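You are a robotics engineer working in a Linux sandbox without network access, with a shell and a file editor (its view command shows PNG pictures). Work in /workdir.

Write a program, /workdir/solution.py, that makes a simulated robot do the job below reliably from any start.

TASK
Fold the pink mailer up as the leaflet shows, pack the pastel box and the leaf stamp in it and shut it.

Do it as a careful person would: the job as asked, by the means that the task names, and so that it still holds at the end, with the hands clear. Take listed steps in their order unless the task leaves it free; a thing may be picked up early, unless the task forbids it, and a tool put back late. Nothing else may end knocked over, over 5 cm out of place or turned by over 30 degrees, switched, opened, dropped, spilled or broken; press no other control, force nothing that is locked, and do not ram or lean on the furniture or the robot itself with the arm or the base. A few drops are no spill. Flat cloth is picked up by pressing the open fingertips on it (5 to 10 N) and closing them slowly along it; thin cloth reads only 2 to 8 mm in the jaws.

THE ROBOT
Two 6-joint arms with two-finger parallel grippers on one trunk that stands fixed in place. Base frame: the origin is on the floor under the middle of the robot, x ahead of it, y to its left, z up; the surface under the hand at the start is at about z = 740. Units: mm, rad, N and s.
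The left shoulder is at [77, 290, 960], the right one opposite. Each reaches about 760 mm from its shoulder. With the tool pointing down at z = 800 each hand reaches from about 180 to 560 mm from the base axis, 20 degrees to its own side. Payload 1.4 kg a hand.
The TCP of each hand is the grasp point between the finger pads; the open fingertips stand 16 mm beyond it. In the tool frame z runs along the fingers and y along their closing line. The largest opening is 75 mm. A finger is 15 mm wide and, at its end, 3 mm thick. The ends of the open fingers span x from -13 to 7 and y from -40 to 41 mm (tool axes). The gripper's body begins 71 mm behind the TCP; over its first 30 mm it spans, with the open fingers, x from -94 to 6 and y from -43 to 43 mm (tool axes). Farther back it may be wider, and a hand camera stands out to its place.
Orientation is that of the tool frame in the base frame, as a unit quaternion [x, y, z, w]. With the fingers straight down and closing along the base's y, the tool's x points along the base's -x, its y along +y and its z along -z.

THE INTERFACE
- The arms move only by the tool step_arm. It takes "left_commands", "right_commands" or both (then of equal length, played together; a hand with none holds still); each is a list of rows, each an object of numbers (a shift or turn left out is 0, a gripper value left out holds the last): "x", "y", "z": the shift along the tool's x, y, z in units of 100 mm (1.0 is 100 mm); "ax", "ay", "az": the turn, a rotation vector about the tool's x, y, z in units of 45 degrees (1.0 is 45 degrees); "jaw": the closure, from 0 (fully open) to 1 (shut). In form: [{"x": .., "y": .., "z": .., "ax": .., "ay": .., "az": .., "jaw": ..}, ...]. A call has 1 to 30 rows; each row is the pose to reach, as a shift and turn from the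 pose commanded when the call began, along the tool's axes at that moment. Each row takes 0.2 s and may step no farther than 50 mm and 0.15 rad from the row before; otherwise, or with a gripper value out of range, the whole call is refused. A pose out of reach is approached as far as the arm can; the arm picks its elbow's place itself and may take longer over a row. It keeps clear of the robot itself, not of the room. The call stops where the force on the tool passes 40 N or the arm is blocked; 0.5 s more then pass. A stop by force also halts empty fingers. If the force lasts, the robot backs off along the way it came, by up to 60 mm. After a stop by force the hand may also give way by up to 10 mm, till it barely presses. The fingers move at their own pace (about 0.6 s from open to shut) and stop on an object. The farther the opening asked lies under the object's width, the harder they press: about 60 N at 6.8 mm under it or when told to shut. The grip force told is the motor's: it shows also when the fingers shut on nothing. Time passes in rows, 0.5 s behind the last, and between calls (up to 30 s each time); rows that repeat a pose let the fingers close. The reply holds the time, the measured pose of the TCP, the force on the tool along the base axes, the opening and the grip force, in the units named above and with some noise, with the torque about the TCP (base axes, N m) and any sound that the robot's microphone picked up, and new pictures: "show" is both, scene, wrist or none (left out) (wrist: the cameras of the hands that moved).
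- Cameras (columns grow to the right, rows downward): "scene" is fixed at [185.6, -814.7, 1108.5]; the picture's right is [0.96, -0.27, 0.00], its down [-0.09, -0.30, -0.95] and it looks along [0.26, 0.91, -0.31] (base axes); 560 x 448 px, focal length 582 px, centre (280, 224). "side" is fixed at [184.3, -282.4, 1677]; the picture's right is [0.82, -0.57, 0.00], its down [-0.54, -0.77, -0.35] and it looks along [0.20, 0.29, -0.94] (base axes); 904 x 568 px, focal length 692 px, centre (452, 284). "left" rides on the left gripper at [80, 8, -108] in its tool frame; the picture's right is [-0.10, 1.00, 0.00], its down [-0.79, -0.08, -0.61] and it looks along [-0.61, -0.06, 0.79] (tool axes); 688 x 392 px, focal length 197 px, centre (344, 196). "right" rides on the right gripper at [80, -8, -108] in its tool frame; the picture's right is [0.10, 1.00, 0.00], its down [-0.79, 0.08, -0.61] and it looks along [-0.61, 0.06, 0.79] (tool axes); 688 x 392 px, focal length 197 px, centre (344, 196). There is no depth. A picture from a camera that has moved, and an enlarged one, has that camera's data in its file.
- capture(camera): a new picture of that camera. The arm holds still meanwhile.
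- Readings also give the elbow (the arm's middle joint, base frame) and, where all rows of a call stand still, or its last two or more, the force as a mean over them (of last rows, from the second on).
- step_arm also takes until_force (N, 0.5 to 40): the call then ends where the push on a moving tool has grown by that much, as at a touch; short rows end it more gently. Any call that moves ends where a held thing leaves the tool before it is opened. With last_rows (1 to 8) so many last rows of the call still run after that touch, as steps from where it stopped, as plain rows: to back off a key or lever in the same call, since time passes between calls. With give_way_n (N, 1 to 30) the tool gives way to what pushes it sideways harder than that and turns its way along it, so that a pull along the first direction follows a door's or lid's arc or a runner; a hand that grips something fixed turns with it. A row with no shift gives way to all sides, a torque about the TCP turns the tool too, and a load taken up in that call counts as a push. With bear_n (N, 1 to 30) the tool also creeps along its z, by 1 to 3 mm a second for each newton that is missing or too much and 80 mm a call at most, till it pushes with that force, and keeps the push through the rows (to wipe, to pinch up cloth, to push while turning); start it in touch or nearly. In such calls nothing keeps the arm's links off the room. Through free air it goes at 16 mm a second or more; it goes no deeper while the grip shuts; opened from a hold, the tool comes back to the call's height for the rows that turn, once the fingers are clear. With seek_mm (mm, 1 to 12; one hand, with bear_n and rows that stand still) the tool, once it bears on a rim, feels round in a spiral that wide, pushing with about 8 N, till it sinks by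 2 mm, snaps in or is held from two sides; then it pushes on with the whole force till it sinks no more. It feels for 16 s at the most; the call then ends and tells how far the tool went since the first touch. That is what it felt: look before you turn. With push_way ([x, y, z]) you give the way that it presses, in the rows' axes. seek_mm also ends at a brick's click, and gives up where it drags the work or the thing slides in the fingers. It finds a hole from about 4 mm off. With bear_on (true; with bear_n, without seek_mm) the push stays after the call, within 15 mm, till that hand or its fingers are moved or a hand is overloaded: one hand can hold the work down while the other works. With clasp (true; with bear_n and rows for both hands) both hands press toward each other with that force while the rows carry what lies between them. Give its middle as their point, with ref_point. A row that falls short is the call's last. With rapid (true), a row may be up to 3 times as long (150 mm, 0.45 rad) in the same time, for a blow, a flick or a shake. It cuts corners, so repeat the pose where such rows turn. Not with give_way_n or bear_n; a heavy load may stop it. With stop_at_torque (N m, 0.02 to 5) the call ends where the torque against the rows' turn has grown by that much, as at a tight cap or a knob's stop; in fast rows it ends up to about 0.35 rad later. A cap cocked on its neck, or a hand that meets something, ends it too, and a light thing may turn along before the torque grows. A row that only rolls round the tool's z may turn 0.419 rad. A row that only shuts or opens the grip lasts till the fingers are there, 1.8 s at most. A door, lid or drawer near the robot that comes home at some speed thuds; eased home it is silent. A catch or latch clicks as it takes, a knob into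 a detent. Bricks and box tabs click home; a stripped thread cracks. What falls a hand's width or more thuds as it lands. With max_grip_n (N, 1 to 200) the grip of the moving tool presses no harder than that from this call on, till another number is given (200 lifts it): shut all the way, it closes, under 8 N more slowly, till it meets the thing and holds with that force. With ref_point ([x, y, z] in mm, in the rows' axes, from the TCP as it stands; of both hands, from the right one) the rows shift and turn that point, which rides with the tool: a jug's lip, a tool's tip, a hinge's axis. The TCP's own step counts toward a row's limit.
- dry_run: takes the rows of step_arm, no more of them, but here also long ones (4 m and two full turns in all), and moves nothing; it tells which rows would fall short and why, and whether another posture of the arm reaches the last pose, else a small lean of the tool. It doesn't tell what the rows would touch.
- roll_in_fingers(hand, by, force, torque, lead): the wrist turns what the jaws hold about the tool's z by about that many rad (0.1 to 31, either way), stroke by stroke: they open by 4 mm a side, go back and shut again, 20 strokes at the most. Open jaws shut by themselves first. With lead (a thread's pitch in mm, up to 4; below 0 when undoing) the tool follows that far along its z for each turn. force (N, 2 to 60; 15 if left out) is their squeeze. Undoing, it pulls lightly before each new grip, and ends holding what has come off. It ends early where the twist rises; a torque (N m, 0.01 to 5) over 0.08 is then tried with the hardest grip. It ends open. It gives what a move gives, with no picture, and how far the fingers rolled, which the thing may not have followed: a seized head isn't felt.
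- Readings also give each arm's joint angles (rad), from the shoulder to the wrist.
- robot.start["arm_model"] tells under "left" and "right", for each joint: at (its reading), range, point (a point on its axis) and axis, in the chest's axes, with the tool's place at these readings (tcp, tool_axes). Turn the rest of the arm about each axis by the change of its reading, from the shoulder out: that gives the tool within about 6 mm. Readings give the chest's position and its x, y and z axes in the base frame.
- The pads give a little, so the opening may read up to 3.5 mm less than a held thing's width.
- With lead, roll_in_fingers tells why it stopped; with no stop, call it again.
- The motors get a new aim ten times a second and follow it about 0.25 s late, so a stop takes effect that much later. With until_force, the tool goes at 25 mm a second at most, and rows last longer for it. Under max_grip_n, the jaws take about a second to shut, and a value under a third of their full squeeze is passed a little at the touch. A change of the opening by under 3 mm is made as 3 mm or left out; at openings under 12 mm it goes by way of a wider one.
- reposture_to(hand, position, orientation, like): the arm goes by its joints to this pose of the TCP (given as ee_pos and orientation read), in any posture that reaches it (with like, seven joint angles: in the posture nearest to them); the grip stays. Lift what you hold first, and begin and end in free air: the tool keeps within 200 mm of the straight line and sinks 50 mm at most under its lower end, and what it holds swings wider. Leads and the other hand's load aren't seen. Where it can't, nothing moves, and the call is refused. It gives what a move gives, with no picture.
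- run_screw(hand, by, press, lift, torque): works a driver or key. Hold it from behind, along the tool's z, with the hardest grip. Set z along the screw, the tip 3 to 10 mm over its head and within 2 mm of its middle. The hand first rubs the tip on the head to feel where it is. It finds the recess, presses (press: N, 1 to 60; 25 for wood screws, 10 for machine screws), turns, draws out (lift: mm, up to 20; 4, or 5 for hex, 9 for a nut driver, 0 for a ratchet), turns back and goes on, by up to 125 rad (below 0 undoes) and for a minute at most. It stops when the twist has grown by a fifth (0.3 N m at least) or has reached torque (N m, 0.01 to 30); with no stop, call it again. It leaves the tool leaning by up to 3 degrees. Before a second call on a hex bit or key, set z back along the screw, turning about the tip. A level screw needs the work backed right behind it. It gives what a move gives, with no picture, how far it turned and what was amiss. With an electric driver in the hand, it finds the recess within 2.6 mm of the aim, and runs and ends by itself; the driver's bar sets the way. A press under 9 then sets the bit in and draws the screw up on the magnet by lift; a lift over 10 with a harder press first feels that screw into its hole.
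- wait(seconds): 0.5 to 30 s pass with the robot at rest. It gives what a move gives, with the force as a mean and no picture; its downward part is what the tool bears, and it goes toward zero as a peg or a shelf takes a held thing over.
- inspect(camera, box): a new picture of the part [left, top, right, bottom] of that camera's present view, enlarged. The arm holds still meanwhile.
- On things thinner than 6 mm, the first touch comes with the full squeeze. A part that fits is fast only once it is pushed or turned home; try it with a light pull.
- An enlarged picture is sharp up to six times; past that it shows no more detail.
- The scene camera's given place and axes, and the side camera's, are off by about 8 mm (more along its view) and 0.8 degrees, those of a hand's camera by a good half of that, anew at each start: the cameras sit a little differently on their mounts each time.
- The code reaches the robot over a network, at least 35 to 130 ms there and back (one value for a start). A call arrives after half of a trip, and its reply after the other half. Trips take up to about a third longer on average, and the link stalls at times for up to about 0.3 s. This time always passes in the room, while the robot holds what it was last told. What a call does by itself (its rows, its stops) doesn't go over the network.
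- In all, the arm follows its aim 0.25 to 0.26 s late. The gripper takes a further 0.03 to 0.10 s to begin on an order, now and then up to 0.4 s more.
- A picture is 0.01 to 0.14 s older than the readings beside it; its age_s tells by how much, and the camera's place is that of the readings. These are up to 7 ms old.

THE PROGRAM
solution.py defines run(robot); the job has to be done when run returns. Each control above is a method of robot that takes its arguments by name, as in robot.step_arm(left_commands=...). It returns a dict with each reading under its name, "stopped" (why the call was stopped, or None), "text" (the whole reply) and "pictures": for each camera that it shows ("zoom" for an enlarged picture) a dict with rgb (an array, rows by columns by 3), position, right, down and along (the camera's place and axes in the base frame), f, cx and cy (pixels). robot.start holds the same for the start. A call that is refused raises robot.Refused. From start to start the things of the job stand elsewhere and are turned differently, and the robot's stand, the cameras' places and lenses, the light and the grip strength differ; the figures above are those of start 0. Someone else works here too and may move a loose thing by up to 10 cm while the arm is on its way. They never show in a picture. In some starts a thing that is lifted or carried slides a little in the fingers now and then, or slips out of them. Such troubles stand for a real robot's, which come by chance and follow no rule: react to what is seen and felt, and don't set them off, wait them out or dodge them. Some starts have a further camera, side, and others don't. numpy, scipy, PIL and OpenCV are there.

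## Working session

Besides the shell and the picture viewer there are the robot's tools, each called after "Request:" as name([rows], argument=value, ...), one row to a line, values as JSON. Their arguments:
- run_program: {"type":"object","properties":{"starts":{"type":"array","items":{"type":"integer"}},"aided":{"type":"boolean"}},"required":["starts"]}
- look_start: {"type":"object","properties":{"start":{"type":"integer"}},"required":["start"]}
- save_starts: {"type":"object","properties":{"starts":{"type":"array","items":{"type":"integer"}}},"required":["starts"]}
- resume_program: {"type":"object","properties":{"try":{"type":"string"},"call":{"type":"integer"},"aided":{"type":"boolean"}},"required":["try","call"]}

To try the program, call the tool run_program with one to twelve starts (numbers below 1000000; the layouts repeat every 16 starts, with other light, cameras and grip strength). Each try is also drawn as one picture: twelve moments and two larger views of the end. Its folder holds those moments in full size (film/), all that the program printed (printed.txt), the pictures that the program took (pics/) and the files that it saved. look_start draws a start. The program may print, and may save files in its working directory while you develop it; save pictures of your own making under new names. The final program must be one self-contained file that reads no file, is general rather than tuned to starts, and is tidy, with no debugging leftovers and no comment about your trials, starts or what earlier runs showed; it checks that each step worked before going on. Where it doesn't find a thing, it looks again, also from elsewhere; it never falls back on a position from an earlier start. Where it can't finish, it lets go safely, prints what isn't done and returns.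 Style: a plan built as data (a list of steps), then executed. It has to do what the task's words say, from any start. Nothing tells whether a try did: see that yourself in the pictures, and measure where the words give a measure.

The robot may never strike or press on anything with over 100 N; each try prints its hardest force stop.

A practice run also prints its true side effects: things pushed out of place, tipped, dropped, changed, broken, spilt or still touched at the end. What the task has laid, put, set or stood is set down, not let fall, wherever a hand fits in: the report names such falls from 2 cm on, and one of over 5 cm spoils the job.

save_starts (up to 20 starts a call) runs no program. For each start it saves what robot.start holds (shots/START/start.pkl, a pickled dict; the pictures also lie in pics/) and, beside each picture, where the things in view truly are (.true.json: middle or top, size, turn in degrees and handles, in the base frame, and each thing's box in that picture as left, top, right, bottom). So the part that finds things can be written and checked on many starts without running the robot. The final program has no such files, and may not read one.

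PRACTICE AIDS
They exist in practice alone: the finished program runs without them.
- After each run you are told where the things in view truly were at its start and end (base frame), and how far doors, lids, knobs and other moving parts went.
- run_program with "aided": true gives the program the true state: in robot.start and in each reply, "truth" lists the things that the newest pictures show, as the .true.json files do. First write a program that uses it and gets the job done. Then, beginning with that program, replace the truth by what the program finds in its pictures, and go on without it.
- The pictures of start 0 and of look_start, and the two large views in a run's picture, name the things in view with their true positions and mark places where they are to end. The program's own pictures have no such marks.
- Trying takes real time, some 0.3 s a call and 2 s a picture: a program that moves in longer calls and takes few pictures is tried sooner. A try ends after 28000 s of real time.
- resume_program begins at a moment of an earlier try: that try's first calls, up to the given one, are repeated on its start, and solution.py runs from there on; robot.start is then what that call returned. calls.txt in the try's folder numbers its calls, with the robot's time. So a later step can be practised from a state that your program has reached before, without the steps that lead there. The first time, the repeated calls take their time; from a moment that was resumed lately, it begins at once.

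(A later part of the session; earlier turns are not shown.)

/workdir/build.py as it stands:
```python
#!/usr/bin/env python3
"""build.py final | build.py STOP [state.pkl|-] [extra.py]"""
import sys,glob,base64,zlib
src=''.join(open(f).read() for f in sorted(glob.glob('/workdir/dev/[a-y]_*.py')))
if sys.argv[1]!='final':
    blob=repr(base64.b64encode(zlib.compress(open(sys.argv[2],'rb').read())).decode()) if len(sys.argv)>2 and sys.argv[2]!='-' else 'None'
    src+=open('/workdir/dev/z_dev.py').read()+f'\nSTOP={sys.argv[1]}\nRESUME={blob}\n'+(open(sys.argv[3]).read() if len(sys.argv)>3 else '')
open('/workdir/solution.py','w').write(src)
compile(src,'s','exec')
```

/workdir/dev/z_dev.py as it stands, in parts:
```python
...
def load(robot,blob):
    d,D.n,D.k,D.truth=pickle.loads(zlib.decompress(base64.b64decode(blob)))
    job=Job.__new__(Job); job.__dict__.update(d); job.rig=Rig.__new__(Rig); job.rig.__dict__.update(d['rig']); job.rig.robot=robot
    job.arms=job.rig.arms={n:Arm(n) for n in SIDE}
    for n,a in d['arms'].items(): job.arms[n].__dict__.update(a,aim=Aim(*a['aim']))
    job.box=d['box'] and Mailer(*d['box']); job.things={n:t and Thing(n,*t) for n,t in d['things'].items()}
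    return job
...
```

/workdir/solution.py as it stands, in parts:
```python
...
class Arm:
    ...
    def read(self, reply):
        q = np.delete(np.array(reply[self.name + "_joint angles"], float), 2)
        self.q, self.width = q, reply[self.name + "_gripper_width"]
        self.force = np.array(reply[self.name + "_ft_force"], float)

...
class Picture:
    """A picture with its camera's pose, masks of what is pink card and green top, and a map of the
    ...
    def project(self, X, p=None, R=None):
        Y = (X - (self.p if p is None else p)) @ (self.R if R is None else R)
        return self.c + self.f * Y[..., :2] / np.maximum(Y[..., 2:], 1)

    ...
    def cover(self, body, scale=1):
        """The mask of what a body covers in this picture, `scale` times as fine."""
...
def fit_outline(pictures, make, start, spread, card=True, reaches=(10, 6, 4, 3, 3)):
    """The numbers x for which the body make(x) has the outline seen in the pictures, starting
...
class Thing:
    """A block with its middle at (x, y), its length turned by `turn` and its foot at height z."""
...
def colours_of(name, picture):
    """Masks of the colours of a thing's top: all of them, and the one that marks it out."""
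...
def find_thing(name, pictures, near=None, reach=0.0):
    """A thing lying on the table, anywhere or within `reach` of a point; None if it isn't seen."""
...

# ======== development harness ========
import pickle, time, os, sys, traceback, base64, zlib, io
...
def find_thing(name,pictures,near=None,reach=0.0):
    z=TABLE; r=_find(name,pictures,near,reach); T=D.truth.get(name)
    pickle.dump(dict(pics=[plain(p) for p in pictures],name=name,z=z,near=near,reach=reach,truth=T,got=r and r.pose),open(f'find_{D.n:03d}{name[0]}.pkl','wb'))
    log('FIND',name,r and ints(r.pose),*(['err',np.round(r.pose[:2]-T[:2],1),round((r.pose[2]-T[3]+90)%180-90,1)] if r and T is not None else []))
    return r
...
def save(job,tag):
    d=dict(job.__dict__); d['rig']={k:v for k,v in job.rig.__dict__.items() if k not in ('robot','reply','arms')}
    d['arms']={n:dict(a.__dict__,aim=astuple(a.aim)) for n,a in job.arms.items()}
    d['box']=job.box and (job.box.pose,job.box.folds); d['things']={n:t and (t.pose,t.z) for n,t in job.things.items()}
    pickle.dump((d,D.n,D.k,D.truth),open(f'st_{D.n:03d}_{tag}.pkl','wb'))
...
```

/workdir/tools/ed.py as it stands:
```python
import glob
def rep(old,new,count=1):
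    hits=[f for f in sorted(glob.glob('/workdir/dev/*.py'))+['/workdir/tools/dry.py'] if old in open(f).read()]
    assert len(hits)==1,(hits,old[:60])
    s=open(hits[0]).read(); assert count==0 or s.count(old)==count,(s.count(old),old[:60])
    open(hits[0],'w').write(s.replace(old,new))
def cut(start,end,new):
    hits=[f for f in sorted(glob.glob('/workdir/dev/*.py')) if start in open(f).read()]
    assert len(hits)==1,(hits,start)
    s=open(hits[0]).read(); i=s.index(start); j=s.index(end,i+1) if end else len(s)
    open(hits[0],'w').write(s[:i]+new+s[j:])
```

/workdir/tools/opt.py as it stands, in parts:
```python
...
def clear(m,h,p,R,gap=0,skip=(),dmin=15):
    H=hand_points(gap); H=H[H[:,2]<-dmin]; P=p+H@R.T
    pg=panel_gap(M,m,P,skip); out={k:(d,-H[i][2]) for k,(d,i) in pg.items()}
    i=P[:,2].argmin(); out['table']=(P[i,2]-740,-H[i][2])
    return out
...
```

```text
truly, parts that move: pink mailer left front ear turns from 90 (shut) to 0 (open) degrees: -0 at the start, -26.9 to 158.5 on the way, 89.4 at the end; pink mailer left inner wall turns from 90 (shut) to 0 (open) degrees: -0 at the start, -0 to 110.1 on the way, 85.3 at the end; pink mailer left wall top turns from 90 (shut) to 0 (open) degrees: -0 at the start, -0 to 98.1 on the way, 94 at the end; pink mailer left outer wall turns from 90 (shut) to 0 (open) degrees: -0 at the start, -0.2 to 90.4 on the way, 89.6 at the end; pink mailer front wall turns from 90 (shut) to 0 (open) degrees: 0 at the start, 0 to 147.9 on the way, 89.2 at the end; pink mailer left back ear turns from 90 (shut) to 0 (open) degrees: 0 at the start, -27.4 to 154.5 on the way, 89.5 at the end; pink mailer back wall turns from 90 (shut) to 0 (open) degrees: -0 at the start, -0.3 to 147.8 on the way, 91.2 at the end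; pink mailer left lid wing turns from 90 (shut) to 0 (open) degrees: 0 at the start, 0 to 168.5 on the way, 94.9 at the end

start 259: the program ran to its end; ended at 1339 s after 544 calls; force stops 0; side effects: none; picture: runs/097_start259/film.png
truly, at the start (base frame, mm): pink mailer middle [375.0, -65.0, 741.0], turned -95.0 degrees; pastel box middle [371.0, 290.0, 749.0], turned -29.0 degrees; pink mailer inside top [379.0, -66.0, 743.0], turned -95.0 degrees; leaf stamp middle [412.0, -328.0, 749.0], turned -77.0 degrees; pink mailer left front ear middle [303.0, 48.0, 741.0], turned to -0.0 degrees (shut 90.0, open 0.0); pink mailer front wall middle [293.0, -59.0, 741.0], turned to 0.0 degrees (shut 90.0, open 0.0); pink mailer left outer wall middle [384.0, 53.0, 741.0], turned to -0.0 degrees (shut 90.0, open 0.0); pink mailer left wall top middle [387.0, 87.0, 741.0], turned to -0.0 degrees (shut 90.0, open 0.0); pink mailer left inner wall middle [389.0, 120.0, 741.0], turned to -0.0 degrees (shut 90.0, open 0.0); yellow t-shirt middle [472.0, -573.0, 762.0], its own corners (two of the hem, then the upper outer ends) [[421.0, -580.0, 745.0], [440.0, -571.0, 742.0], [510.0, -630.0, 741.0], [388.0, -495.0, 741.0]], the middle of its top edge [520.0, -529.0, 742.0], 22% lying open; pink mailer left back ear middle [463.0, 35.0, 741.0], turned to 0.0 degrees (shut 90.0, open 0.0); pink mailer right front ear middle [286.0, -166.0, 741.0], turned to -0.0 degrees (shut 90.0, open 0.0); pink mailer back wall middle [457.0, -72.0, 741.0], turned to -0.0 degrees (shut 90.0, open 0.0); pink mailer right outer wall middle [365.0, -184.0, 741.0], turned to -0.0 degrees (shut 90.0, open 0.0); pink mailer left lid wing middle [544.0, 21.0,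 741.0], turned to 0.0 degrees (shut 90.0, open 0.0); pink mailer right wall top middle [363.0, -218.0, 741.0], turned to -0.0 degrees (shut 90.0, open 0.0)
truly, at the end (base frame, mm): pink mailer middle [369.0, -2.0, 741.0], turned -89.0 degrees; pastel box middle [367.0, 9.0, 752.0], turned -89.0 degrees; pink mailer inside top [373.0, -2.0, 743.0], turned -89.0 degrees; leaf stamp middle [364.0, -13.0, 770.0], turned 91.0 degrees; pink mailer right wall top middle [371.0, -87.0, 802.0], turned to 93.6 degrees (shut 90.0, open 0.0); pink mailer left wall top middle [367.0, 83.0, 802.0], turned to 94.1 degrees (shut 90.0, open 0.0); pink mailer right outer wall middle [371.0, -91.0, 772.0], turned to 89.6 degrees (shut 90.0, open 0.0); pink mailer right front ear middle [341.0, -88.0, 771.0], turned to 89.4 degrees (shut 90.0, open 0.0); pink mailer left outer wall middle [367.0, 86.0, 772.0], turned to 89.6 degrees (shut 90.0, open 0.0); pink mailer left front ear middle [337.0, 82.0, 771.0], turned to 89.4 degrees (shut 90.0, open 0.0); pink mailer right inner wall middle [371.0, -84.0, 772.0], turned to 85.8 degrees (shut 90.0, open 0.0); pink mailer right lid wing middle [372.0, -77.0, 778.0], turned to 95.3 degrees (shut 90.0, open 0.0); pink mailer left inner wall middle [367.0, 79.0, 772.0], turned to 85.2 degrees (shut 90.0, open 0.0); pink mailer left lid wing middle [368.0, 74.0, 778.0], turned to 90.9 degrees (shut 90.0, open 0.0); pink mailer right back ear middle [399.0, -87.0, 770.0], turned to 89.5 degrees (shut 90.0, open 0.0); pink mailer left back ear middle [395.0, 83.0, 770.0], turned to 89.5 degrees (shut 90.0, open 0.0)
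truly, parts that move: pink mailer left front ear turns from 90 (shut) to 0 (open) degrees: -0 at the start, -26.9 to 158.5 on the way, 89.4 at the end; pink mailer front wall turns from 90 (shut) to 0 (open) degrees: 0 at the start, 0 to 147.9 on the way, 89.2 at the end; pink mailer left outer wall turns from 90 (shut) to 0 (open) degrees: -0 at the start, -0.3 to 90.4 on the way, 89.6 at the end; pink mailer left wall top turns from 90 (shut) to 0 (open) degrees: -0 at the start, -0 to 99 on the way, 94.1 at the end; pink mailer left inner wall turns from 90 (shut) to 0 (open) degrees: -0 at the start, -0.1 to 110.3 on the way, 85.2 at the end; pink mailer left back ear turns from 90 (shut) to 0 (open) degrees: 0 at the start, -27.8 to 152.4 on the way, 89.5 at the end; pink mailer right front ear turns from 90 (shut) to 0 (open) degrees: -0 at the start, -26.9 to 156.3 on the way, 89.4 at the end; pink mailer back wall turns from 90 (shut) to 0 (open) degrees: -0 at the start, -0.1 to 148.3 on the way, 91.2 at the end
```

```bash
cd /workdir; mkdir -p old/v097; cp dev/*.py old/v097/; ./build.py final; cp solution.py old/final_097.py; grep -n "STEP\|FIND\|TROUBLE" runs/097_start254/log.txt | cut -d: -f2- | cut -c1-110 | awk 'NR<=34 || /STEP 1[45]/ || NR>95' | head -70; ls runs/097_start254 | grep find | head -12
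```

```text
[0]1s STEP 0 calibrate on the flat mailer
[61] FIND pastel box 344,340,86 err [ -8.7 -39.2] -0.5
[61] FIND leaf stamp 354,-283,94 err [-7.5 -1.3] -1.8
[64]202s STEP 1 make room
[66] FIND pastel box 347,380,87 err [-5.9  1.3] 0.7
[69] FIND pastel box 349,381,85 err [-4.   2.4] -1.4
[72] FIND leaf stamp None
[77] FIND leaf stamp 355,-281,98 err [-6.6  0.5] 2.1
[81] FIND leaf stamp None
[86] FIND leaf stamp 355,-281,97 err [-6.8  0.7] 1.3
[90] FIND leaf stamp None
[95] FIND leaf stamp 356,-281,98 err [-6.5  0.8] 1.9
[99] FIND leaf stamp None
[100] TROUBLE the leaf stamp is not to be made out
[107]343s STEP 1 make room
[111] FIND leaf stamp 355,-281,98 err [-6.7  0.6] 1.9
[115] FIND leaf stamp None
[120] FIND leaf stamp 355,-281,97 err [-6.6  0.6] 1.3
[124] FIND leaf stamp None
[129] FIND leaf stamp 355,-281,98 err [-6.6  0.6] 2.0
[133] FIND leaf stamp None
[138] FIND leaf stamp 355,-281,98 err [-6.7  0.8] 1.5
[142] FIND leaf stamp None
[143] TROUBLE the leaf stamp is not to be made out
[150]479s STEP 1 make room
[154] FIND leaf stamp 355,-281,98 err [-6.6  0.8] 1.6
[158] FIND leaf stamp None
[163] FIND leaf stamp 355,-281,98 err [-6.5  0.6] 2.1
[167] FIND leaf stamp None
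[172] FIND leaf stamp 355,-281,97 err [-6.7  0.6] 1.5
[176] FIND leaf stamp None
[181] FIND leaf stamp 355,-282,98 err [-6.6  0.4] 2.3
[185] FIND leaf stamp None
[186] TROUBLE the leaf stamp is not to be made out
[694]2100s STEP 14 draw the mailer to its workplace
[702]2115s STEP 14 pack the pastel box
[736] FIND in pastel box 358,13,90 err [-6.1  3.2] 0.0
[738]2180s STEP 15 pack the leaf stamp
[740] FIND leaf stamp 358,-367,0 err [-4.   0.6] -0.5
[756] FIND in leaf stamp 360,-5,90 err [-5.1  7.2] 0.0
[769] FIND in leaf stamp 358,-11,88 err [-5.5  2.9] -2.0
[771]2243s STEP 16 shut the lid
find_061l.pkl
find_061p.pkl
find_066p.pkl
find_069p.pkl
find_072l.pkl
find_077l.pkl
find_081l.pkl
find_086l.pkl
find_090l.pkl
find_095l.pkl
find_099l.pkl
find_111l.pkl
```

```bash
cd /workdir; cat dev/f_things.py | sed -n '1,92p'
```

```text
# ----------------------------------------------------------------------------------------------
# The things to pack, and the free part of the table
# ----------------------------------------------------------------------------------------------
SIZES = {"pastel box": (96, 52, 18), "leaf stamp": (62, 44, 18)}


def rectangle(length, width):
    return np.array([(-1, -1), (-1, 1), (1, 1), (1, -1)]) * (length / 2, width / 2)


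class Thing:
    """A block with its middle at (x, y), its length turned by `turn` and its foot at height z."""

    def __init__(self, name, pose, z=TABLE):
        self.name, self.pose, self.z = name, np.array(pose, float), z
        self.length, self.width, self.height = SIZES[name]
        self.outline = rectangle(self.length, self.width)
        self.foot, self.axes = vec(*pose[:2], z), rz(pose[2] * DEG)

    def slabs(self):
        return [(self.foot, self.axes, self.outline, self.height)]

    def edges(self):
        points, ways = along_edges(self.outline, 3.0)
        X = [np.c_[points, np.full(len(points), z)] for z in (0, self.height)]
        X += [np.c_[self.outline, np.full(4, z)] for z in np.arange(3, self.height - 2, 3)]
        way = [np.c_[ways, np.zeros(len(ways))]] * 2 + [np.tile(UP, (4, 1))] * (len(X) - 2)
        return self.foot + np.concatenate(X) @ self.axes.T, np.concatenate(way) @ self.axes.T


def colours_of(name, picture):
    """Masks of the colours of a thing's top: all of them, and the one that marks it out."""
    a, b = picture.ab[..., 0], picture.ab[..., 1]
    bright = picture.light > 0.7 * np.median(picture.light[picture.ground]) if picture.ground.any() else a > 9
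    if name == "leaf stamp":
        tan = (a > 0.04) & (a < 0.5) & (b > -0.56) & (b < -0.24) & (picture.light > 40)
        return tan, (a < -0.15) & (b < -0.1) & ~picture.green | tan
    blue = (b > 0.22) & (picture.light > 30)
    return ~picture.ground & (bright | blue), blue


def find_thing(name, pictures, near=None, reach=0.0):
    """A thing lying on the table, anywhere or within `reach` of a point; None if it isn't seen."""
    length, width, height = SIZES[name]
    corner, size, step = (MAP_CORNER, MAP_SIZE, MAP_STEP) if near is None else (
        near[:2] - reach - 80, (int(reach + 80),) * 2, 2.0)
    found = []
    for picture in pictures:
        own, mark = colours_of(name, picture)
        own, mark, ground = (picture.from_above(m, corner, size, step, TABLE + height)
                             for m in (own, mark, picture.ground))
        window = (round(44 / step),) * 2
        votes = own * (cv2.blur(mark, (2 * window[0],) * 2) > 0.02) - ground
        hollow = cv2.dilate((cv2.blur(mark, window) > 0.05).astype(np.uint8), np.ones(window))
        score, cell, turn = best_match(np.where(hollow > 0, votes, np.minimum(votes, 0)), step,
                                       rectangle(length, width), np.arange(0, 180, 10), 16)
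        thing = Thing(name, vec(*(corner + step * np.array(cell)), turn))
        inside = picture.cover(thing) > 0
        if score > 0.55 and inside.any() and colours_of(name, picture)[0][inside].mean() > 0.4:
            found.append((score, thing))
    for _, thing in sorted(found, key=lambda match: -match[0]):
        pose, agree = fit_outline(pictures, partial(Thing, name), thing.pose, (20, 20, 20), card=False)
        if agree > 35:
            return Thing(name, pose)
    return None


def top_view(picture, thing, spare=-2):
    """The colours of a thing's top and of `spare` mm round it, in its own axes, 2 mm to a cell."""
    along, across = np.meshgrid(*(np.arange(-size / 2 - spare, size / 2 + spare + 1, 2.0)
                                  for size in (thing.length, thing.width)), indexing="ij")
    X = thing.foot + np.stack([along, across, np.full_like(along, thing.height)], -1) @ thing.axes.T
    colours = np.dstack([picture.ab, 0.4 * np.log(picture.light + 4)]).astype(np.float32)
    return sample(colours, np.clip(picture.project(X), -9, 3000))


def find_by_print(picture, near, face, reach=60):
    """The thing whose top looks like `face`, within `reach` of where `near` lies; None if it isn't
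    seen. Unlike its colours, its print is the same in the mailer's pink shade."""
    def match(turn):
        thing = Thing(near.name, (*near.pose[:2], turn), near.z)
        score = cv2.matchTemplate(top_view(picture, thing, reach - 2), face, cv2.TM_CCOEFF_NORMED)
        shift = 2 * vec(*np.unravel_index(score.argmax(), score.shape), reach / 2) - reach
        return score.max(), *(thing.foot + thing.axes @ shift)[:2], turn
    rough = max(map(match, range(0, 360, 8)))[3]
    score, *pose = max(map(match, range(rough - 6, rough + 7, 2)))
    return Thing(near.name, pose, near.z) if score > 0.6 else None


def footprint(shapes, margin=0.0):
    """The cells of the table's map under outlines, each given with its pose (x, y, turn)."""
    cells = np.zeros(MAP_SIZE, np.uint8)
```

```bash
cd /workdir; sed -n '72,92p' dev/z_dev.py | cut -c1-200 | grep -n "dump" ; grep "STEP\|TROUBLE\|hover_over\|FIND leaf" runs/097_start254/log.txt | cut -c1-100 | sed -n '4,14p'; grep -n "carry 10 L" -B8 runs/097_start254/log.txt | cut -c1-100 | head -24; ./build.py 16; cat > /tmp/t.py <<'EOF'
import sys,types,os,pickle,io,numpy as np
from PIL import Image
os.chdir('/tmp')
M=types.ModuleType('sol'); sys.modules['sol']=M; exec(open('/workdir/solution.py').read(),M.__dict__)
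d=pickle.load(open('/workdir/runs/097_start254/find_072l.pkl','rb'))
print([type(x) for x in d])
EOF
python3 /tmp/t.py
```

```text
1:    pickle.dump(dict(pics=[plain(p) for p in got],box=(self.box.pose,self.box.folds),choices=[states],reach=0,truth=dict(D.truth)),open(f'glance_{D.n:03d}.pkl','wb'))
8:    pickle.dump(dict(pics=[plain(picture)],name=near.name,z=near.z,near=near.pose,face=face,truth=T,got=r and r.pose),open(f'print_{D.n:03d}{near.name[0]}.pkl','wb'))
13:    pickle.dump(dict(pics=[plain(p) for p in pictures],name=name,z=z,near=near,reach=reach,truth=T,got=r and r.pose),open(f'find_{D.n:03d}{name[0]}.pkl','wb'))
[65]   hover_over 5  | L -19,265,70 m 0,1,0 f 0,0,1 w75.1
[68]   hover_over 5  | L -25,306,69 m -1,1,-1 f 0,-1,2 w74.5
[71]   hover_over 5  | R 115,-345,69 m -1,-1,-1 f 0,0,1 w75.1
[72] FIND leaf stamp None
[77] FIND leaf stamp 355,-281,98 err [-6.6  0.5] 2.1
[80]   hover_over 5  | R 116,-344,68 m -1,-2,-2 f -1,1,3 w75.1
[81] FIND leaf stamp None
[86] FIND leaf stamp 355,-281,97 err [-6.8  0.7] 1.3
[89]   hover_over 5  | R 116,-344,69 m 0,-2,-1 f 0,0,3 w74.9
[90] FIND leaf stamp None
[95] FIND leaf stamp 356,-281,98 err [-6.5  0.8] 1.9
178-[444]   hover_over 5  | L -136,352,69 m -1,0,-1 f 0,0,1 w74.7
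179-[445] FIND pastel box 347,381,87 err [-6.2  1.9] 0.5
180-[448]   hover_over 5  | L -155,399,69 m -2,0,-1 f 0,-1,1 w75.1
181-[449] FIND pastel box 349,382,85 err [-4.1  3.2] -0.5
182-[451]   hover_over 5  | R 137,-196,69 m 1,0,-1 f 0,0,1 w75.1
183-[452] FIND leaf stamp 357,-281,97 err [-5.2  1.4] 0.9
184-[453]   carry 4  | R 137,-194,34 m -1,1,-1 f 0,0,0 w75.1
185-[457]   carry 6  | R 138,-195,9 m 0,0,-1 f 0,0,1 w57.1
186:[458]   carry 10 L364,-282,749,96,0 | R 138,-195,9 m 0,0,-1 f 0,0,1 w43.4
[<class 'str'>, <class 'str'>, <class 'str'>, <class 'str'>, <class 'str'>, <class 'str'>, <class 'str'>]
```

```bash
cd /workdir; cat > /tmp/t.py <<'EOF'
import sys,types,os,pickle,io,numpy as np
from PIL import Image
os.chdir('/tmp')
M=types.ModuleType('sol'); sys.modules['sol']=M; exec(open('/workdir/solution.py').read(),M.__dict__)
def pic(q):
    q=dict(q); q['rgb']=np.array(Image.open(io.BytesIO(q['png']))); return M.Picture(q,q['cast'],q['camera'])
ims=[]
for f in ('find_072l','find_452l'):
    d=pickle.load(open(f'/workdir/runs/097_start254/{f}.pkl','rb'))
    p=pic(d['pics'][0]); T=d['truth']; t=M.Thing('leaf stamp',(T[0]-6.5,T[1]+.6,T[3]))
    own,mark=M.colours_of('leaf stamp',p); ins=p.cover(t)>0
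    print(f,own[ins].mean(),mark[ins].mean(),p.ground[ins].mean(),np.percentile(p.ab[ins],(25,50,75),axis=0).round(2).T.tolist(),np.median(p.light[ins]), M.fit_outline([p],M.partial(M.Thing,'leaf stamp'),t.pose,(20,20,20),card=False))
    x,y=p.project(t.foot).astype(int); c=p.rgb[max(y-90,0):y+70,x-110:x+110]; o=(own[max(y-90,0):y+70,x-110:x+110]*255).astype(np.uint8)
    ims.append(np.vstack([c,np.dstack([o]*3)]))
Image.fromarray(np.hstack([i[:300] for i in ims])).resize((880,600)).save('/workdir/v/a.png')
EOF
python3 /tmp/t.py
```

```text
find_072l 0.6981305547042599 0.8096843395648177 0.0018387986515476554 [[0.14, 0.22, 0.25], [-0.54, -0.5, -0.45]] 60.229168 (array([ 357.4, -280.6,   98.4]), 32)
find_452l 0.6886710867685212 0.7970596713750361 0.007206687806284232 [[0.13, 0.22, 0.24], [-0.53, -0.47, -0.4]] 66.13166 (array([ 356.8, -280.6,   96.8]), 39)
```

View /workdir/v/a.png

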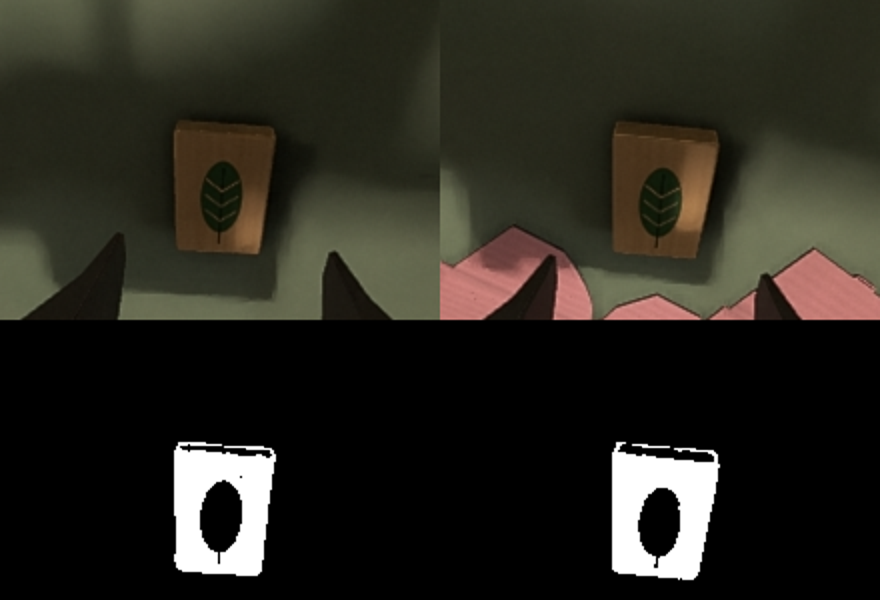

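```bash
cd /workdir; sed -n '/^def fit_outline/,/^def [a-z_]*(.*/p' dev/*.py | head -42; grep -n "ground =" -B3 -A3 dev/c_pic.py; cat > /tmp/t.py <<'EOF'
import sys,types,os,pickle,io,glob,numpy as np
from PIL import Image
from multiprocessing import Pool
os.chdir('/tmp')
M=types.ModuleType('sol'); sys.modules['sol']=M; exec(open('/workdir/solution.py').read().split('# ======== development')[0].replace('if agree > 35:\n            return Thing(name, pose)','OUT.append((_,agree,pose))')+'\nOUT=[]',M.__dict__)
def pic(q):
    q=dict(q); q['rgb']=np.array(Image.open(io.BytesIO(q['png']))); return M.Picture(q,q['cast'],q['camera'])
def one(f):
    d=pickle.load(open(f,'rb'))
    if d['truth'] is None: return []
    M.OUT.clear(); M.find_thing(d['name'],[pic(q) for q in d['pics']],d['near'],d['reach'])
    return [(f[14:],d['name'][0],len(d['pics']),round(s,2),a,round(float(np.linalg.norm(p[:2]-d['truth'][:2]))),round((p[2]-d['truth'][3]+90)%180-90)) for s,a,p in M.OUT] or [(f[14:],d['name'][0],len(d['pics']),0,-1,0,0)]
fs=[f for f in sorted(glob.glob('/workdir/runs/09[37]_start*/find_*.pkl')+glob.glob('/workdir/runs/089_start*/find_*.pkl')) if os.path.getsize(f)<2e6 and 'start254' not in f]
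R=[r for rs in Pool(8).map(one,fs) for r in rs]
for n in 'lp':
    print(n,len([r for r in R if r[1]==n]),np.percentile([r[4] for r in R if r[1]==n and r[2]==1 and r[5]<20 and r[4]>=0],(0,5,25,50)))
for r in R:
    if r[4]<40 or r[5]>20 or abs(r[6])>5: print(r)
EOF
timeout 500 python3 /tmp/t.py
```

```text
def fit_outline(pictures, make, start, spread, card=True, reaches=(10, 6, 4, 3, 3)):
    """The numbers x for which the body make(x) has the outline seen in the pictures, starting
    from `start`, which is good to about `spread`. Also gives how many outline points agree."""
    x, agree = np.array(start, float), 0
    for reach in reaches:
        body = make(x)
        X, way = body.edges()
        matches = []
        for picture in pictures:
            xy = picture.project(X)
            normal = unit(picture.project(X + way) - xy) @ [[0, -1], [1, 0]]
            mask = picture.cover(body, 3)
            free = [(sample(mask, 3 * np.clip(xy[:, None] + k * normal[:, None] * vec(0.8, 2, 3.5)[:, None],
                                              -9, 3000)) == 0).all(1) for k in (1, -1)]
            normal[free[1]] *= -1
            rims = np.flatnonzero(free[0] ^ free[1])
            kinds = ([(rims[rims >= CUT_COUNT], picture.rims), (body.cuts_seen(picture.p), picture.cuts)] if card
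                     else [(rims, partial(picture.rims, card=False))])
            for index, search in kinds:
                index = index[(X[index] - picture.p) @ picture.R[:, 2] > 30]
                if len(index):
                    offset, seen = search(xy[index], normal[index], reach)
                    index, offset = index[seen], offset[seen]
                    matches.append((picture, index, normal[index], (xy[index] * normal[index]).sum(1) + offset))
        if sum(len(match[1]) for match in matches) < 12:
            return x, 0

        def gaps(x):
            X = make(x).edges()[0]
            return np.concatenate([(p.project(X[i]) * n).sum(1) - found for p, i, n, found in matches])

        r = gaps(x)
        J = np.array([gaps(x + 0.05 * e) - r for e in np.eye(len(x))]).T / 0.05
        prior, change = np.diag(4 / np.square(spread)), np.zeros(len(x))
        for _ in range(5):
            weight = 1 / (1 + ((r + J @ change) / max(0.8, reach / 4)) ** 2)
            change = -np.linalg.solve(J.T @ (J * weight[:, None]) + prior,
                                      J.T @ (weight * r) + prior @ (x - start))
        x, agree = x + change, int((np.abs(r + J @ change) < 1.5).sum())
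    return x, agree


41-        a, b = self.ab[..., 0], self.ab[..., 1]
42-        self.pink = (a > 0.2) & (a < 0.8) & (np.abs(b) < 0.14) & (self.light > 35)
43-        self.green = (a < -0.02) & (a > -0.3) & (b < -0.09) & (b > -0.35) & (self.light > 20)
44:        self.ground = self.pink | self.green
45-        self.near_card = cv2.dilate(self.pink.astype(np.float32), np.ones((7, 7))) * (self.light > 45)
46-        dip = cv2.morphologyEx(np.hypot(a, b), cv2.MORPH_BLACKHAT, np.ones((5, 5)))
47-        self.pale = cv2.GaussianBlur(np.clip(dip / 0.12 - 0.3, 0, 1.5) * self.near_card, (0, 0), 1.0)
l 76 [36.   40.55 59.75 64.  ]
p 109 [43.   55.65 80.75 90.  ]
('089_start167/find_066p.pkl', 'p', 1, np.float32(0.83), 76, 24, 3)
('089_start167/find_086p.pkl', 'p', 1, np.float32(0.84), 74, 23, 1)
('089_start167/find_420p.pkl', 'p', 1, np.float32(0.81), 83, 22, 1)
('089_start167/find_423p.pkl', 'p', 1, np.float32(0.81), 99, 22, 1)
('089_start167/find_426p.pkl', 'p', 1, np.float32(0.82), 91, 23, 2)
('089_start183/find_066p.pkl', 'p', 1, np.float32(0.87), 104, 22, 2)
('089_start183/find_086p.pkl', 'p', 1, np.float32(0.86), 105, 23, 2)
('089_start183/find_427p.pkl', 'p', 1, np.float32(0.84), 101, 23, 2)
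('089_start190/find_491l.pkl', 'l', 1, np.float32(0.81), 36, 9, 0)
('089_start199/find_066p.pkl', 'p', 1, np.float32(0.81), 93, 23, 2)
('089_start199/find_083p.pkl', 'p', 1, np.float32(0.8), 81, 22, 1)
('089_start199/find_411p.pkl', 'p', 1, np.float32(0.8), 96, 21, 1)
('089_start215/find_066p.pkl', 'p', 1, np.float32(0.84), 85, 23, 2)
('089_start215/find_086p.pkl', 'p', 1, np.float32(0.84), 80, 23, 2)
('089_start215/find_431p.pkl', 'p', 1, np.float32(0.84), 89, 21, 2)
('093_start231/find_066p.pkl', 'p', 1, np.float32(0.83), 90, 23, 2)
('093_start231/find_086p.pkl', 'p', 1, np.float32(0.82), 89, 22, 2)
('093_start231/find_414p.pkl', 'p', 1, np.float32(0.81), 101, 23, 2)
('093_start244/find_456l.pkl', 'l', 1, np.float32(0.82), 36, 6, 1)
('097_start256/find_553l.pkl', 'l', 1, np.float32(0.72), 39, 7, 0)
```

```bash
cd /workdir; cat > /tmp/e.py <<'EOF'
import sys; sys.path.insert(0,'/workdir/tools')
from ed import *
rep('if agree > 35:\n            return Thing(name, pose)','if agree > (35 if near is None else 20):\n            return Thing(name, pose)')
EOF
python3 /tmp/e.py; ./build.py final; awk 'length>120' solution.py; wc -l solution.py; sed -n '1,32p' solution.py; grep -n -i "trial\|start [0-9]\|run 0\|layout\|truth\|open(\|pickle\|debug" solution.py; python3 - <<'EOF'
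import ast,re
s=open('/workdir/solution.py').read(); t=ast.parse(s)
names=[n.name for n in ast.walk(t) if isinstance(n,(ast.FunctionDef,ast.ClassDef))]+[x.id for n in t.body if isinstance(n,ast.Assign) for tg in n.targets for x in ast.walk(tg) if isinstance(x,ast.Name)]+[a.asname or a.name for n in t.body if isinstance(n,(ast.Import,ast.ImportFrom)) for a in n.names]
print('unused:',[n for n in names if len(re.findall(r'\b'+re.escape(n)+r'\b',s))<2])
EOF
cp solution.py old/final_098.py; mkdir -p old/v098; cp dev/*.py old/v098/
```

```text
2044 solution.py
"""Fold the pink mailer up, pack the pastel box and the leaf stamp in it, and shut it.

The hands' cameras are first calibrated on the known outline of the flat mailer. From then on a
model of the mailer, fitted to new pictures after every step, tells where it stands and how far each
crease is folded. PLAN, at the end, lists the steps in the leaflet's order, each with its check.
"""
import math
import re
from contextlib import suppress
from dataclasses import astuple, dataclass, replace
from functools import partial

import cv2
import numpy as np
from scipy.optimize import least_squares
from scipy.spatial.transform import Rotation

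# ----------------------------------------------------------------------------------------------
# Geometry (mm; angles in degrees unless they are joint angles)
# ----------------------------------------------------------------------------------------------
DEG = math.pi / 180
TABLE = 740.0
DOWN = np.diag([-1.0, 1.0, -1.0])
SIDE = {"left": 1, "right": -1}
OTHER = {"left": "right", "right": "left"}
UP, ZERO = np.array([0.0, 0.0, 1.0]), np.zeros(3)


def vec(*values):
    return np.array(values, float)


1754:def is_open(job, name):
unused: ['run', 'on_plane']
```

Request:
run_program(starts=[260,261,262,263,264,265,266,267,268,269,270,271])

```text
start 260: the program ran to its end; ended at 1322 s after 545 calls; force stops 0; side effects: none; picture: runs/098_start260/film.png
truly, at the start (base frame, mm): pink mailer middle [253.0, -47.0, 741.0], turned -113.0 degrees; pastel box middle [300.0, 261.0, 749.0], turned -157.0 degrees; pink mailer inside top [257.0, -49.0, 743.0], turned -113.0 degrees; leaf stamp middle [315.0, -364.0, 749.0], turned 52.0 degrees; pink mailer right lid wing middle [363.0, -202.0, 741.0], turned to 0.0 degrees (shut 90.0, open 0.0); pink mailer right back ear middle [285.0, -178.0, 741.0], turned to 0.0 degrees (shut 90.0, open 0.0); pink mailer left outer wall middle [300.0, 62.0, 741.0], turned to -0.0 degrees (shut 90.0, open 0.0); pink mailer left wall top middle [313.0, 93.0, 741.0], turned to -0.0 degrees (shut 90.0, open 0.0); pink mailer left front ear middle [221.0, 83.0, 741.0], turned to -0.0 degrees (shut 90.0, open 0.0); pink mailer lid middle [402.0, -111.0, 741.0], turned to -0.0 degrees (shut 90.0, open 0.0); pink mailer left inner wall middle [326.0, 124.0, 741.0], turned to -0.0 degrees (shut 90.0, open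 0.0); pink mailer back wall middle [329.0, -79.0, 741.0], turned to -0.0 degrees (shut 90.0, open 0.0); pink mailer right outer wall middle [206.0, -157.0, 741.0], turned to -0.0 degrees (shut 90.0, open 0.0); pink mailer right wall top middle [193.0, -188.0, 741.0], turned to -0.0 degrees (shut 90.0, open 0.0); pink mailer right inner wall middle [180.0, -218.0, 741.0], turned to -0.0 degrees (shut 90.0, open 0.0); pink mailer tuck flap middle [473.0, -141.0, 741.0], turned to -0.0 degrees (shut 90.0, open 0.0)
truly, at the end (base frame, mm): pink mailer middle [366.0, -8.0, 741.0], turned -91.0 degrees; pastel box middle [363.0, 2.0, 752.0], turned -92.0 degrees; pink mailer inside top [370.0, -8.0, 743.0], turned -91.0 degrees; leaf stamp middle [363.0, -15.0, 770.0], turned 88.0 degrees; pink mailer left wall top middle [368.0, 77.0, 802.0], turned to 94.8 degrees (shut 90.0, open 0.0); pink mailer right wall top middle [363.0, -93.0, 802.0], turned to 93.4 degrees (shut 90.0, open 0.0); pink mailer left outer wall middle [368.0, 81.0, 772.0], turned to 89.6 degrees (shut 90.0, open 0.0); pink mailer right outer wall middle [363.0, -96.0, 772.0], turned to 89.6 degrees (shut 90.0, open 0.0); pink mailer left front ear middle [338.0, 78.0, 771.0], turned to 89.4 degrees (shut 90.0, open 0.0); pink mailer left lid wing middle [369.0, 69.0, 778.0], turned to 90.6 degrees (shut 90.0, open 0.0); pink mailer left inner wall middle [368.0, 73.0, 772.0], turned to 84.5 degrees (shut 90.0, open 0.0); pink mailer right inner wall middle [364.0, -89.0, 772.0], turned to 85.9 degrees (shut 90.0, open 0.0); pink mailer right lid wing middle [365.0, -83.0, 778.0], turned to 95.5 degrees (shut 90.0, open 0.0); pink mailer left back ear middle [396.0, 76.0, 770.0], turned to 89.5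 degrees (shut 90.0, open 0.0); pink mailer right back ear middle [392.0, -94.0, 770.0], turned to 89.5 degrees (shut 90.0, open 0.0); pink mailer lid middle [366.0, -8.0, 800.0], turned to 91.3 degrees (shut 90.0, open 0.0)
truly, parts that move: pink mailer right lid wing turns from 90 (shut) to 0 (open) degrees: 0 at the start, 0 to 170.6 on the way, 95.5 at the end; pink mailer right back ear turns from 90 (shut) to 0 (open) degrees: 0 at the start, -30.7 to 154.2 on the way, 89.5 at the end; pink mailer left outer wall turns from 90 (shut) to 0 (open) degrees: -0 at the start, -0.1 to 90.3 on the way, 89.6 at the end; pink mailer left wall top turns from 90 (shut) to 0 (open) degrees: -0 at the start, -0 to 99.1 on the way, 94.8 at the end; pink mailer left front ear turns from 90 (shut) to 0 (open) degrees: -0 at the start, -27.8 to 158.5 on the way, 89.4 at the end; pink mailer lid turns from 90 (shut) to 0 (open) degrees: -0 at the start, -58.5 to 91.5 on the way, 91.3 at the end; pink mailer left inner wall turns from 90 (shut) to 0 (open) degrees: -0 at the start, -0 to 109.3 on the way, 84.5 at the end; pink mailer back wall turns from 90 (shut) to 0 (open) degrees: -0 at the start, -0.2 to 149.1 on the way, 91.2 at the end
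The mailer is folded, packed and shut.

start 261: the program ran to its end; ended at 1265 s after 517 calls; force stops 0; side effects: none; picture: runs/098_start261/film.png
truly, at the start (base frame, mm): pink mailer middle [475.0, 0.0, 741.0], turned -54.0 degrees; pastel box middle [535.0, 397.0, 749.0], turned -69.0 degrees; pink mailer inside top [478.0, 2.0, 743.0], turned -54.0 degrees; leaf stamp middle [515.0, -195.0, 749.0], turned -39.0 degrees; yellow t-shirt middle [572.0, -473.0, 762.0], its own corners (two of the hem, then the upper outer ends) [[521.0, -480.0, 745.0], [540.0, -471.0, 742.0], [610.0, -530.0, 741.0], [488.0, -395.0, 741.0]], the middle of its top edge [620.0, -429.0, 742.0], 22% lying open; pink mailer right front ear middle [473.0, -134.0, 741.0], turned to -0.0 degrees (shut 90.0, open 0.0)
truly, at the end (base frame, mm): pink mailer middle [406.0, -6.0, 741.0], turned -90.0 degrees; pastel box middle [407.0, 3.0, 752.0], turned -91.0 degrees; pink mailer inside top [410.0, -6.0, 743.0], turned -90.0 degrees; leaf stamp middle [405.0, -18.0, 770.0], turned 89.0 degrees; pink mailer right wall top middle [406.0, -91.0, 802.0], turned to 92.9 degrees (shut 90.0, open 0.0); pink mailer left wall top middle [407.0, 79.0, 802.0], turned to 94.4 degrees (shut 90.0, open 0.0); pink mailer left outer wall middle [407.0, 83.0, 772.0], turned to 89.6 degrees (shut 90.0, open 0.0); pink mailer right outer wall middle [406.0, -94.0, 772.0], turned to 89.6 degrees (shut 90.0, open 0.0); pink mailer right front ear middle [376.0, -91.0, 771.0], turned to 89.4 degrees (shut 90.0, open 0.0); pink mailer left front ear middle [378.0, 79.0, 771.0], turned to 89.4 degrees (shut 90.0, open 0.0); pink mailer left inner wall middle [407.0,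 75.0, 772.0], turned to 84.9 degrees (shut 90.0, open 0.0); pink mailer right inner wall middle [406.0, -87.0, 773.0], turned to 86.5 degrees (shut 90.0, open 0.0); pink mailer left lid wing middle [408.0, 69.0, 778.0], turned to 95.2 degrees (shut 90.0, open 0.0); pink mailer right lid wing middle [407.0, -81.0, 778.0], turned to 94.9 degrees (shut 90.0, open 0.0); pink mailer left back ear middle [435.0, 79.0, 770.0], turned to 89.5 degrees (shut 90.0, open 0.0); pink mailer right back ear middle [434.0, -91.0, 770.0], turned to 89.5 degrees (shut 90.0, open 0.0)
truly, parts that move: pink mailer right front ear turns from 90 (shut) to 0 (open) degrees: -0 at the start, -29.1 to 154.5 on the way, 89.4 at the end; pink mailer left inner wall turns from 90 (shut) to 0 (open) degrees: -0 at the start, -0.1 to 110.1 on the way, 84.9 at the end; pink mailer left wall top turns from 90 (shut) to 0 (open) degrees: -0 at the start, -0 to 99.2 on the way, 94.4 at the end; pink mailer left outer wall turns from 90 (shut) to 0 (open) degrees: -0 at the start, -0.2 to 90.4 on the way, 89.6 at the end; pink mailer left back ear turns from 90 (shut) to 0 (open) degrees: 0 at the start, -27.1 to 153.2 on the way, 89.5 at the end; pink mailer left front ear turns from 90 (shut) to 0 (open) degrees: -0 at the start, -29.1 to 160.4 on the way, 89.4 at the end; pink mailer left lid wing turns from 90 (shut) to 0 (open) degrees: 0 at the start, 0 to 169 on the way, 95.2 at the end; pink mailer front wall turns from 90 (shut) to 0 (open) degrees: 0 at the start, 0 to 149 on the way, 89.2 at the end
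The mailer is folded, packed and shut.

start 262: the program ran to its end; ended at 1272 s after 523 calls; force stops 0; side effects: none; picture: runs/098_start262/film.png
truly, at the start (base frame, mm): pink mailer middle [271.0, -161.0, 741.0], turned -129.0 degrees; pastel box middle [322.0, 187.0, 749.0], turned -80.0 degrees; pink mailer inside top [274.0, -164.0, 743.0], turned -129.0 degrees; leaf stamp middle [374.0, -430.0, 749.0], turned -163.0 degrees; pink mailer right lid wing middle [336.0, -340.0, 741.0], turned to 0.0 degrees (shut 90.0, open 0.0); pink mailer left front ear middle [274.0, -27.0, 741.0], turned to -0.0 degrees (shut 90.0, open 0.0); pink mailer right back ear middle [267.0, -296.0, 741.0], turned to 0.0 degrees (shut 90.0, open 0.0); pink mailer left outer wall middle [345.0, -68.0, 741.0], turned to -0.0 degrees (shut 90.0, open 0.0); pink mailer left wall top middle [366.0, -42.0, 741.0], turned to -0.0 degrees (shut 90.0, open 0.0); pink mailer lid middle [398.0, -262.0, 741.0], turned to -0.0 degrees (shut 90.0, open 0.0); pink mailer left inner wall middle [386.0, -16.0, 741.0], turned to -0.0 degrees (shut 90.0, open 0.0); pink mailer front wall middle [207.0, -110.0, 741.0], turned to 0.0 degrees (shut 90.0, open 0.0); pink mailer tuck flap middle [458.0, -310.0, 741.0], turned to -0.0 degrees (shut 90.0, open 0.0); pink mailer back wall middle [335.0, -212.0, 741.0], turned to -0.0 degrees (shut 90.0, open 0.0); pink mailer right outer wall middle [196.0, -254.0, 741.0], turned to -0.0 degrees (shut 90.0, open 0.0); pink mailer right wall top middle [175.0, -281.0, 741.0], turned to -0.0 degrees (shut 90.0, open 0.0)
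truly, at the end (base frame, mm): pink mailer middle [352.0, 8.0, 741.0], turned -88.0 degrees; pastel box middle [350.0, 20.0, 752.0], turned -88.0 degrees; pink mailer inside top [356.0, 8.0, 743.0], turned -88.0 degrees; leaf stamp middle [351.0, -4.0, 770.0], turned -88.0 degrees; pink mailer left wall top middle [350.0, 93.0, 802.0], turned to 94.1 degrees (shut 90.0, open 0.0); pink mailer right wall top middle [355.0, -77.0, 802.0], turned to 93.7 degrees (shut 90.0, open 0.0); pink mailer left outer wall middle [350.0, 96.0, 772.0], turned to 89.6 degrees (shut 90.0, open 0.0); pink mailer left front ear middle [321.0, 92.0, 771.0], turned to 89.4 degrees (shut 90.0, open 0.0); pink mailer right outer wall middle [355.0, -81.0, 772.0], turned to 89.6 degrees (shut 90.0, open 0.0); pink mailer right front ear middle [326.0, -78.0, 771.0], turned to 89.4 degrees (shut 90.0, open 0.0); pink mailer left inner wall middle [350.0, 89.0, 772.0], turned to 85.2 degrees (shut 90.0, open 0.0); pink mailer left lid wing middle [352.0, 83.0, 778.0], turned to 94.1 degrees (shut 90.0, open 0.0); pink mailer right inner wall middle [355.0, -73.0, 772.0], turned to 85.6 degrees (shut 90.0, open 0.0); pink mailer right lid wing middle [356.0, -68.0, 778.0], turned to 93.5 degrees (shut 90.0, open 0.0); pink mailer left back ear middle [378.0, 94.0, 770.0], turned to 89.5 degrees (shut 90.0, open 0.0); pink mailer right back ear middle [383.0, -76.0, 770.0], turned to 89.5 degrees (shut 90.0, open 0.0)
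truly, parts that move: pink mailer right lid wing turns from 90 (shut) to 0 (open) degrees: 0 at the start, -1.3 to 165.8 on the way, 93.5 at the end; pink mailer left front ear turns from 90 (shut) to 0 (open) degrees: -0 at the start, -27.9 to 159.7 on the way, 89.4 at the end; pink mailer right back ear turns from 90 (shut) to 0 (open) degrees: 0 at the start, -28.5 to 154.4 on the way, 89.5 at the end; pink mailer left outer wall turns from 90 (shut) to 0 (open) degrees: -0 at the start, -0.2 to 90.4 on the way, 89.6 at the end; pink mailer left wall top turns from 90 (shut) to 0 (open) degrees: -0 at the start, -0 to 99.2 on the way, 94.1 at the end; pink mailer lid turns from 90 (shut) to 0 (open) degrees: -0 at the start, -58.5 to 91.4 on the way, 91.2 at the end; pink mailer left inner wall turns from 90 (shut) to 0 (open) degrees: -0 at the start, -0.1 to 110 on the way, 85.2 at the end; pink mailer front wall turns from 90 (shut) to 0 (open) degrees: 0 at the start, 0 to 148.6 on the way, 89.2 at the end
The mailer is folded, packed and shut.

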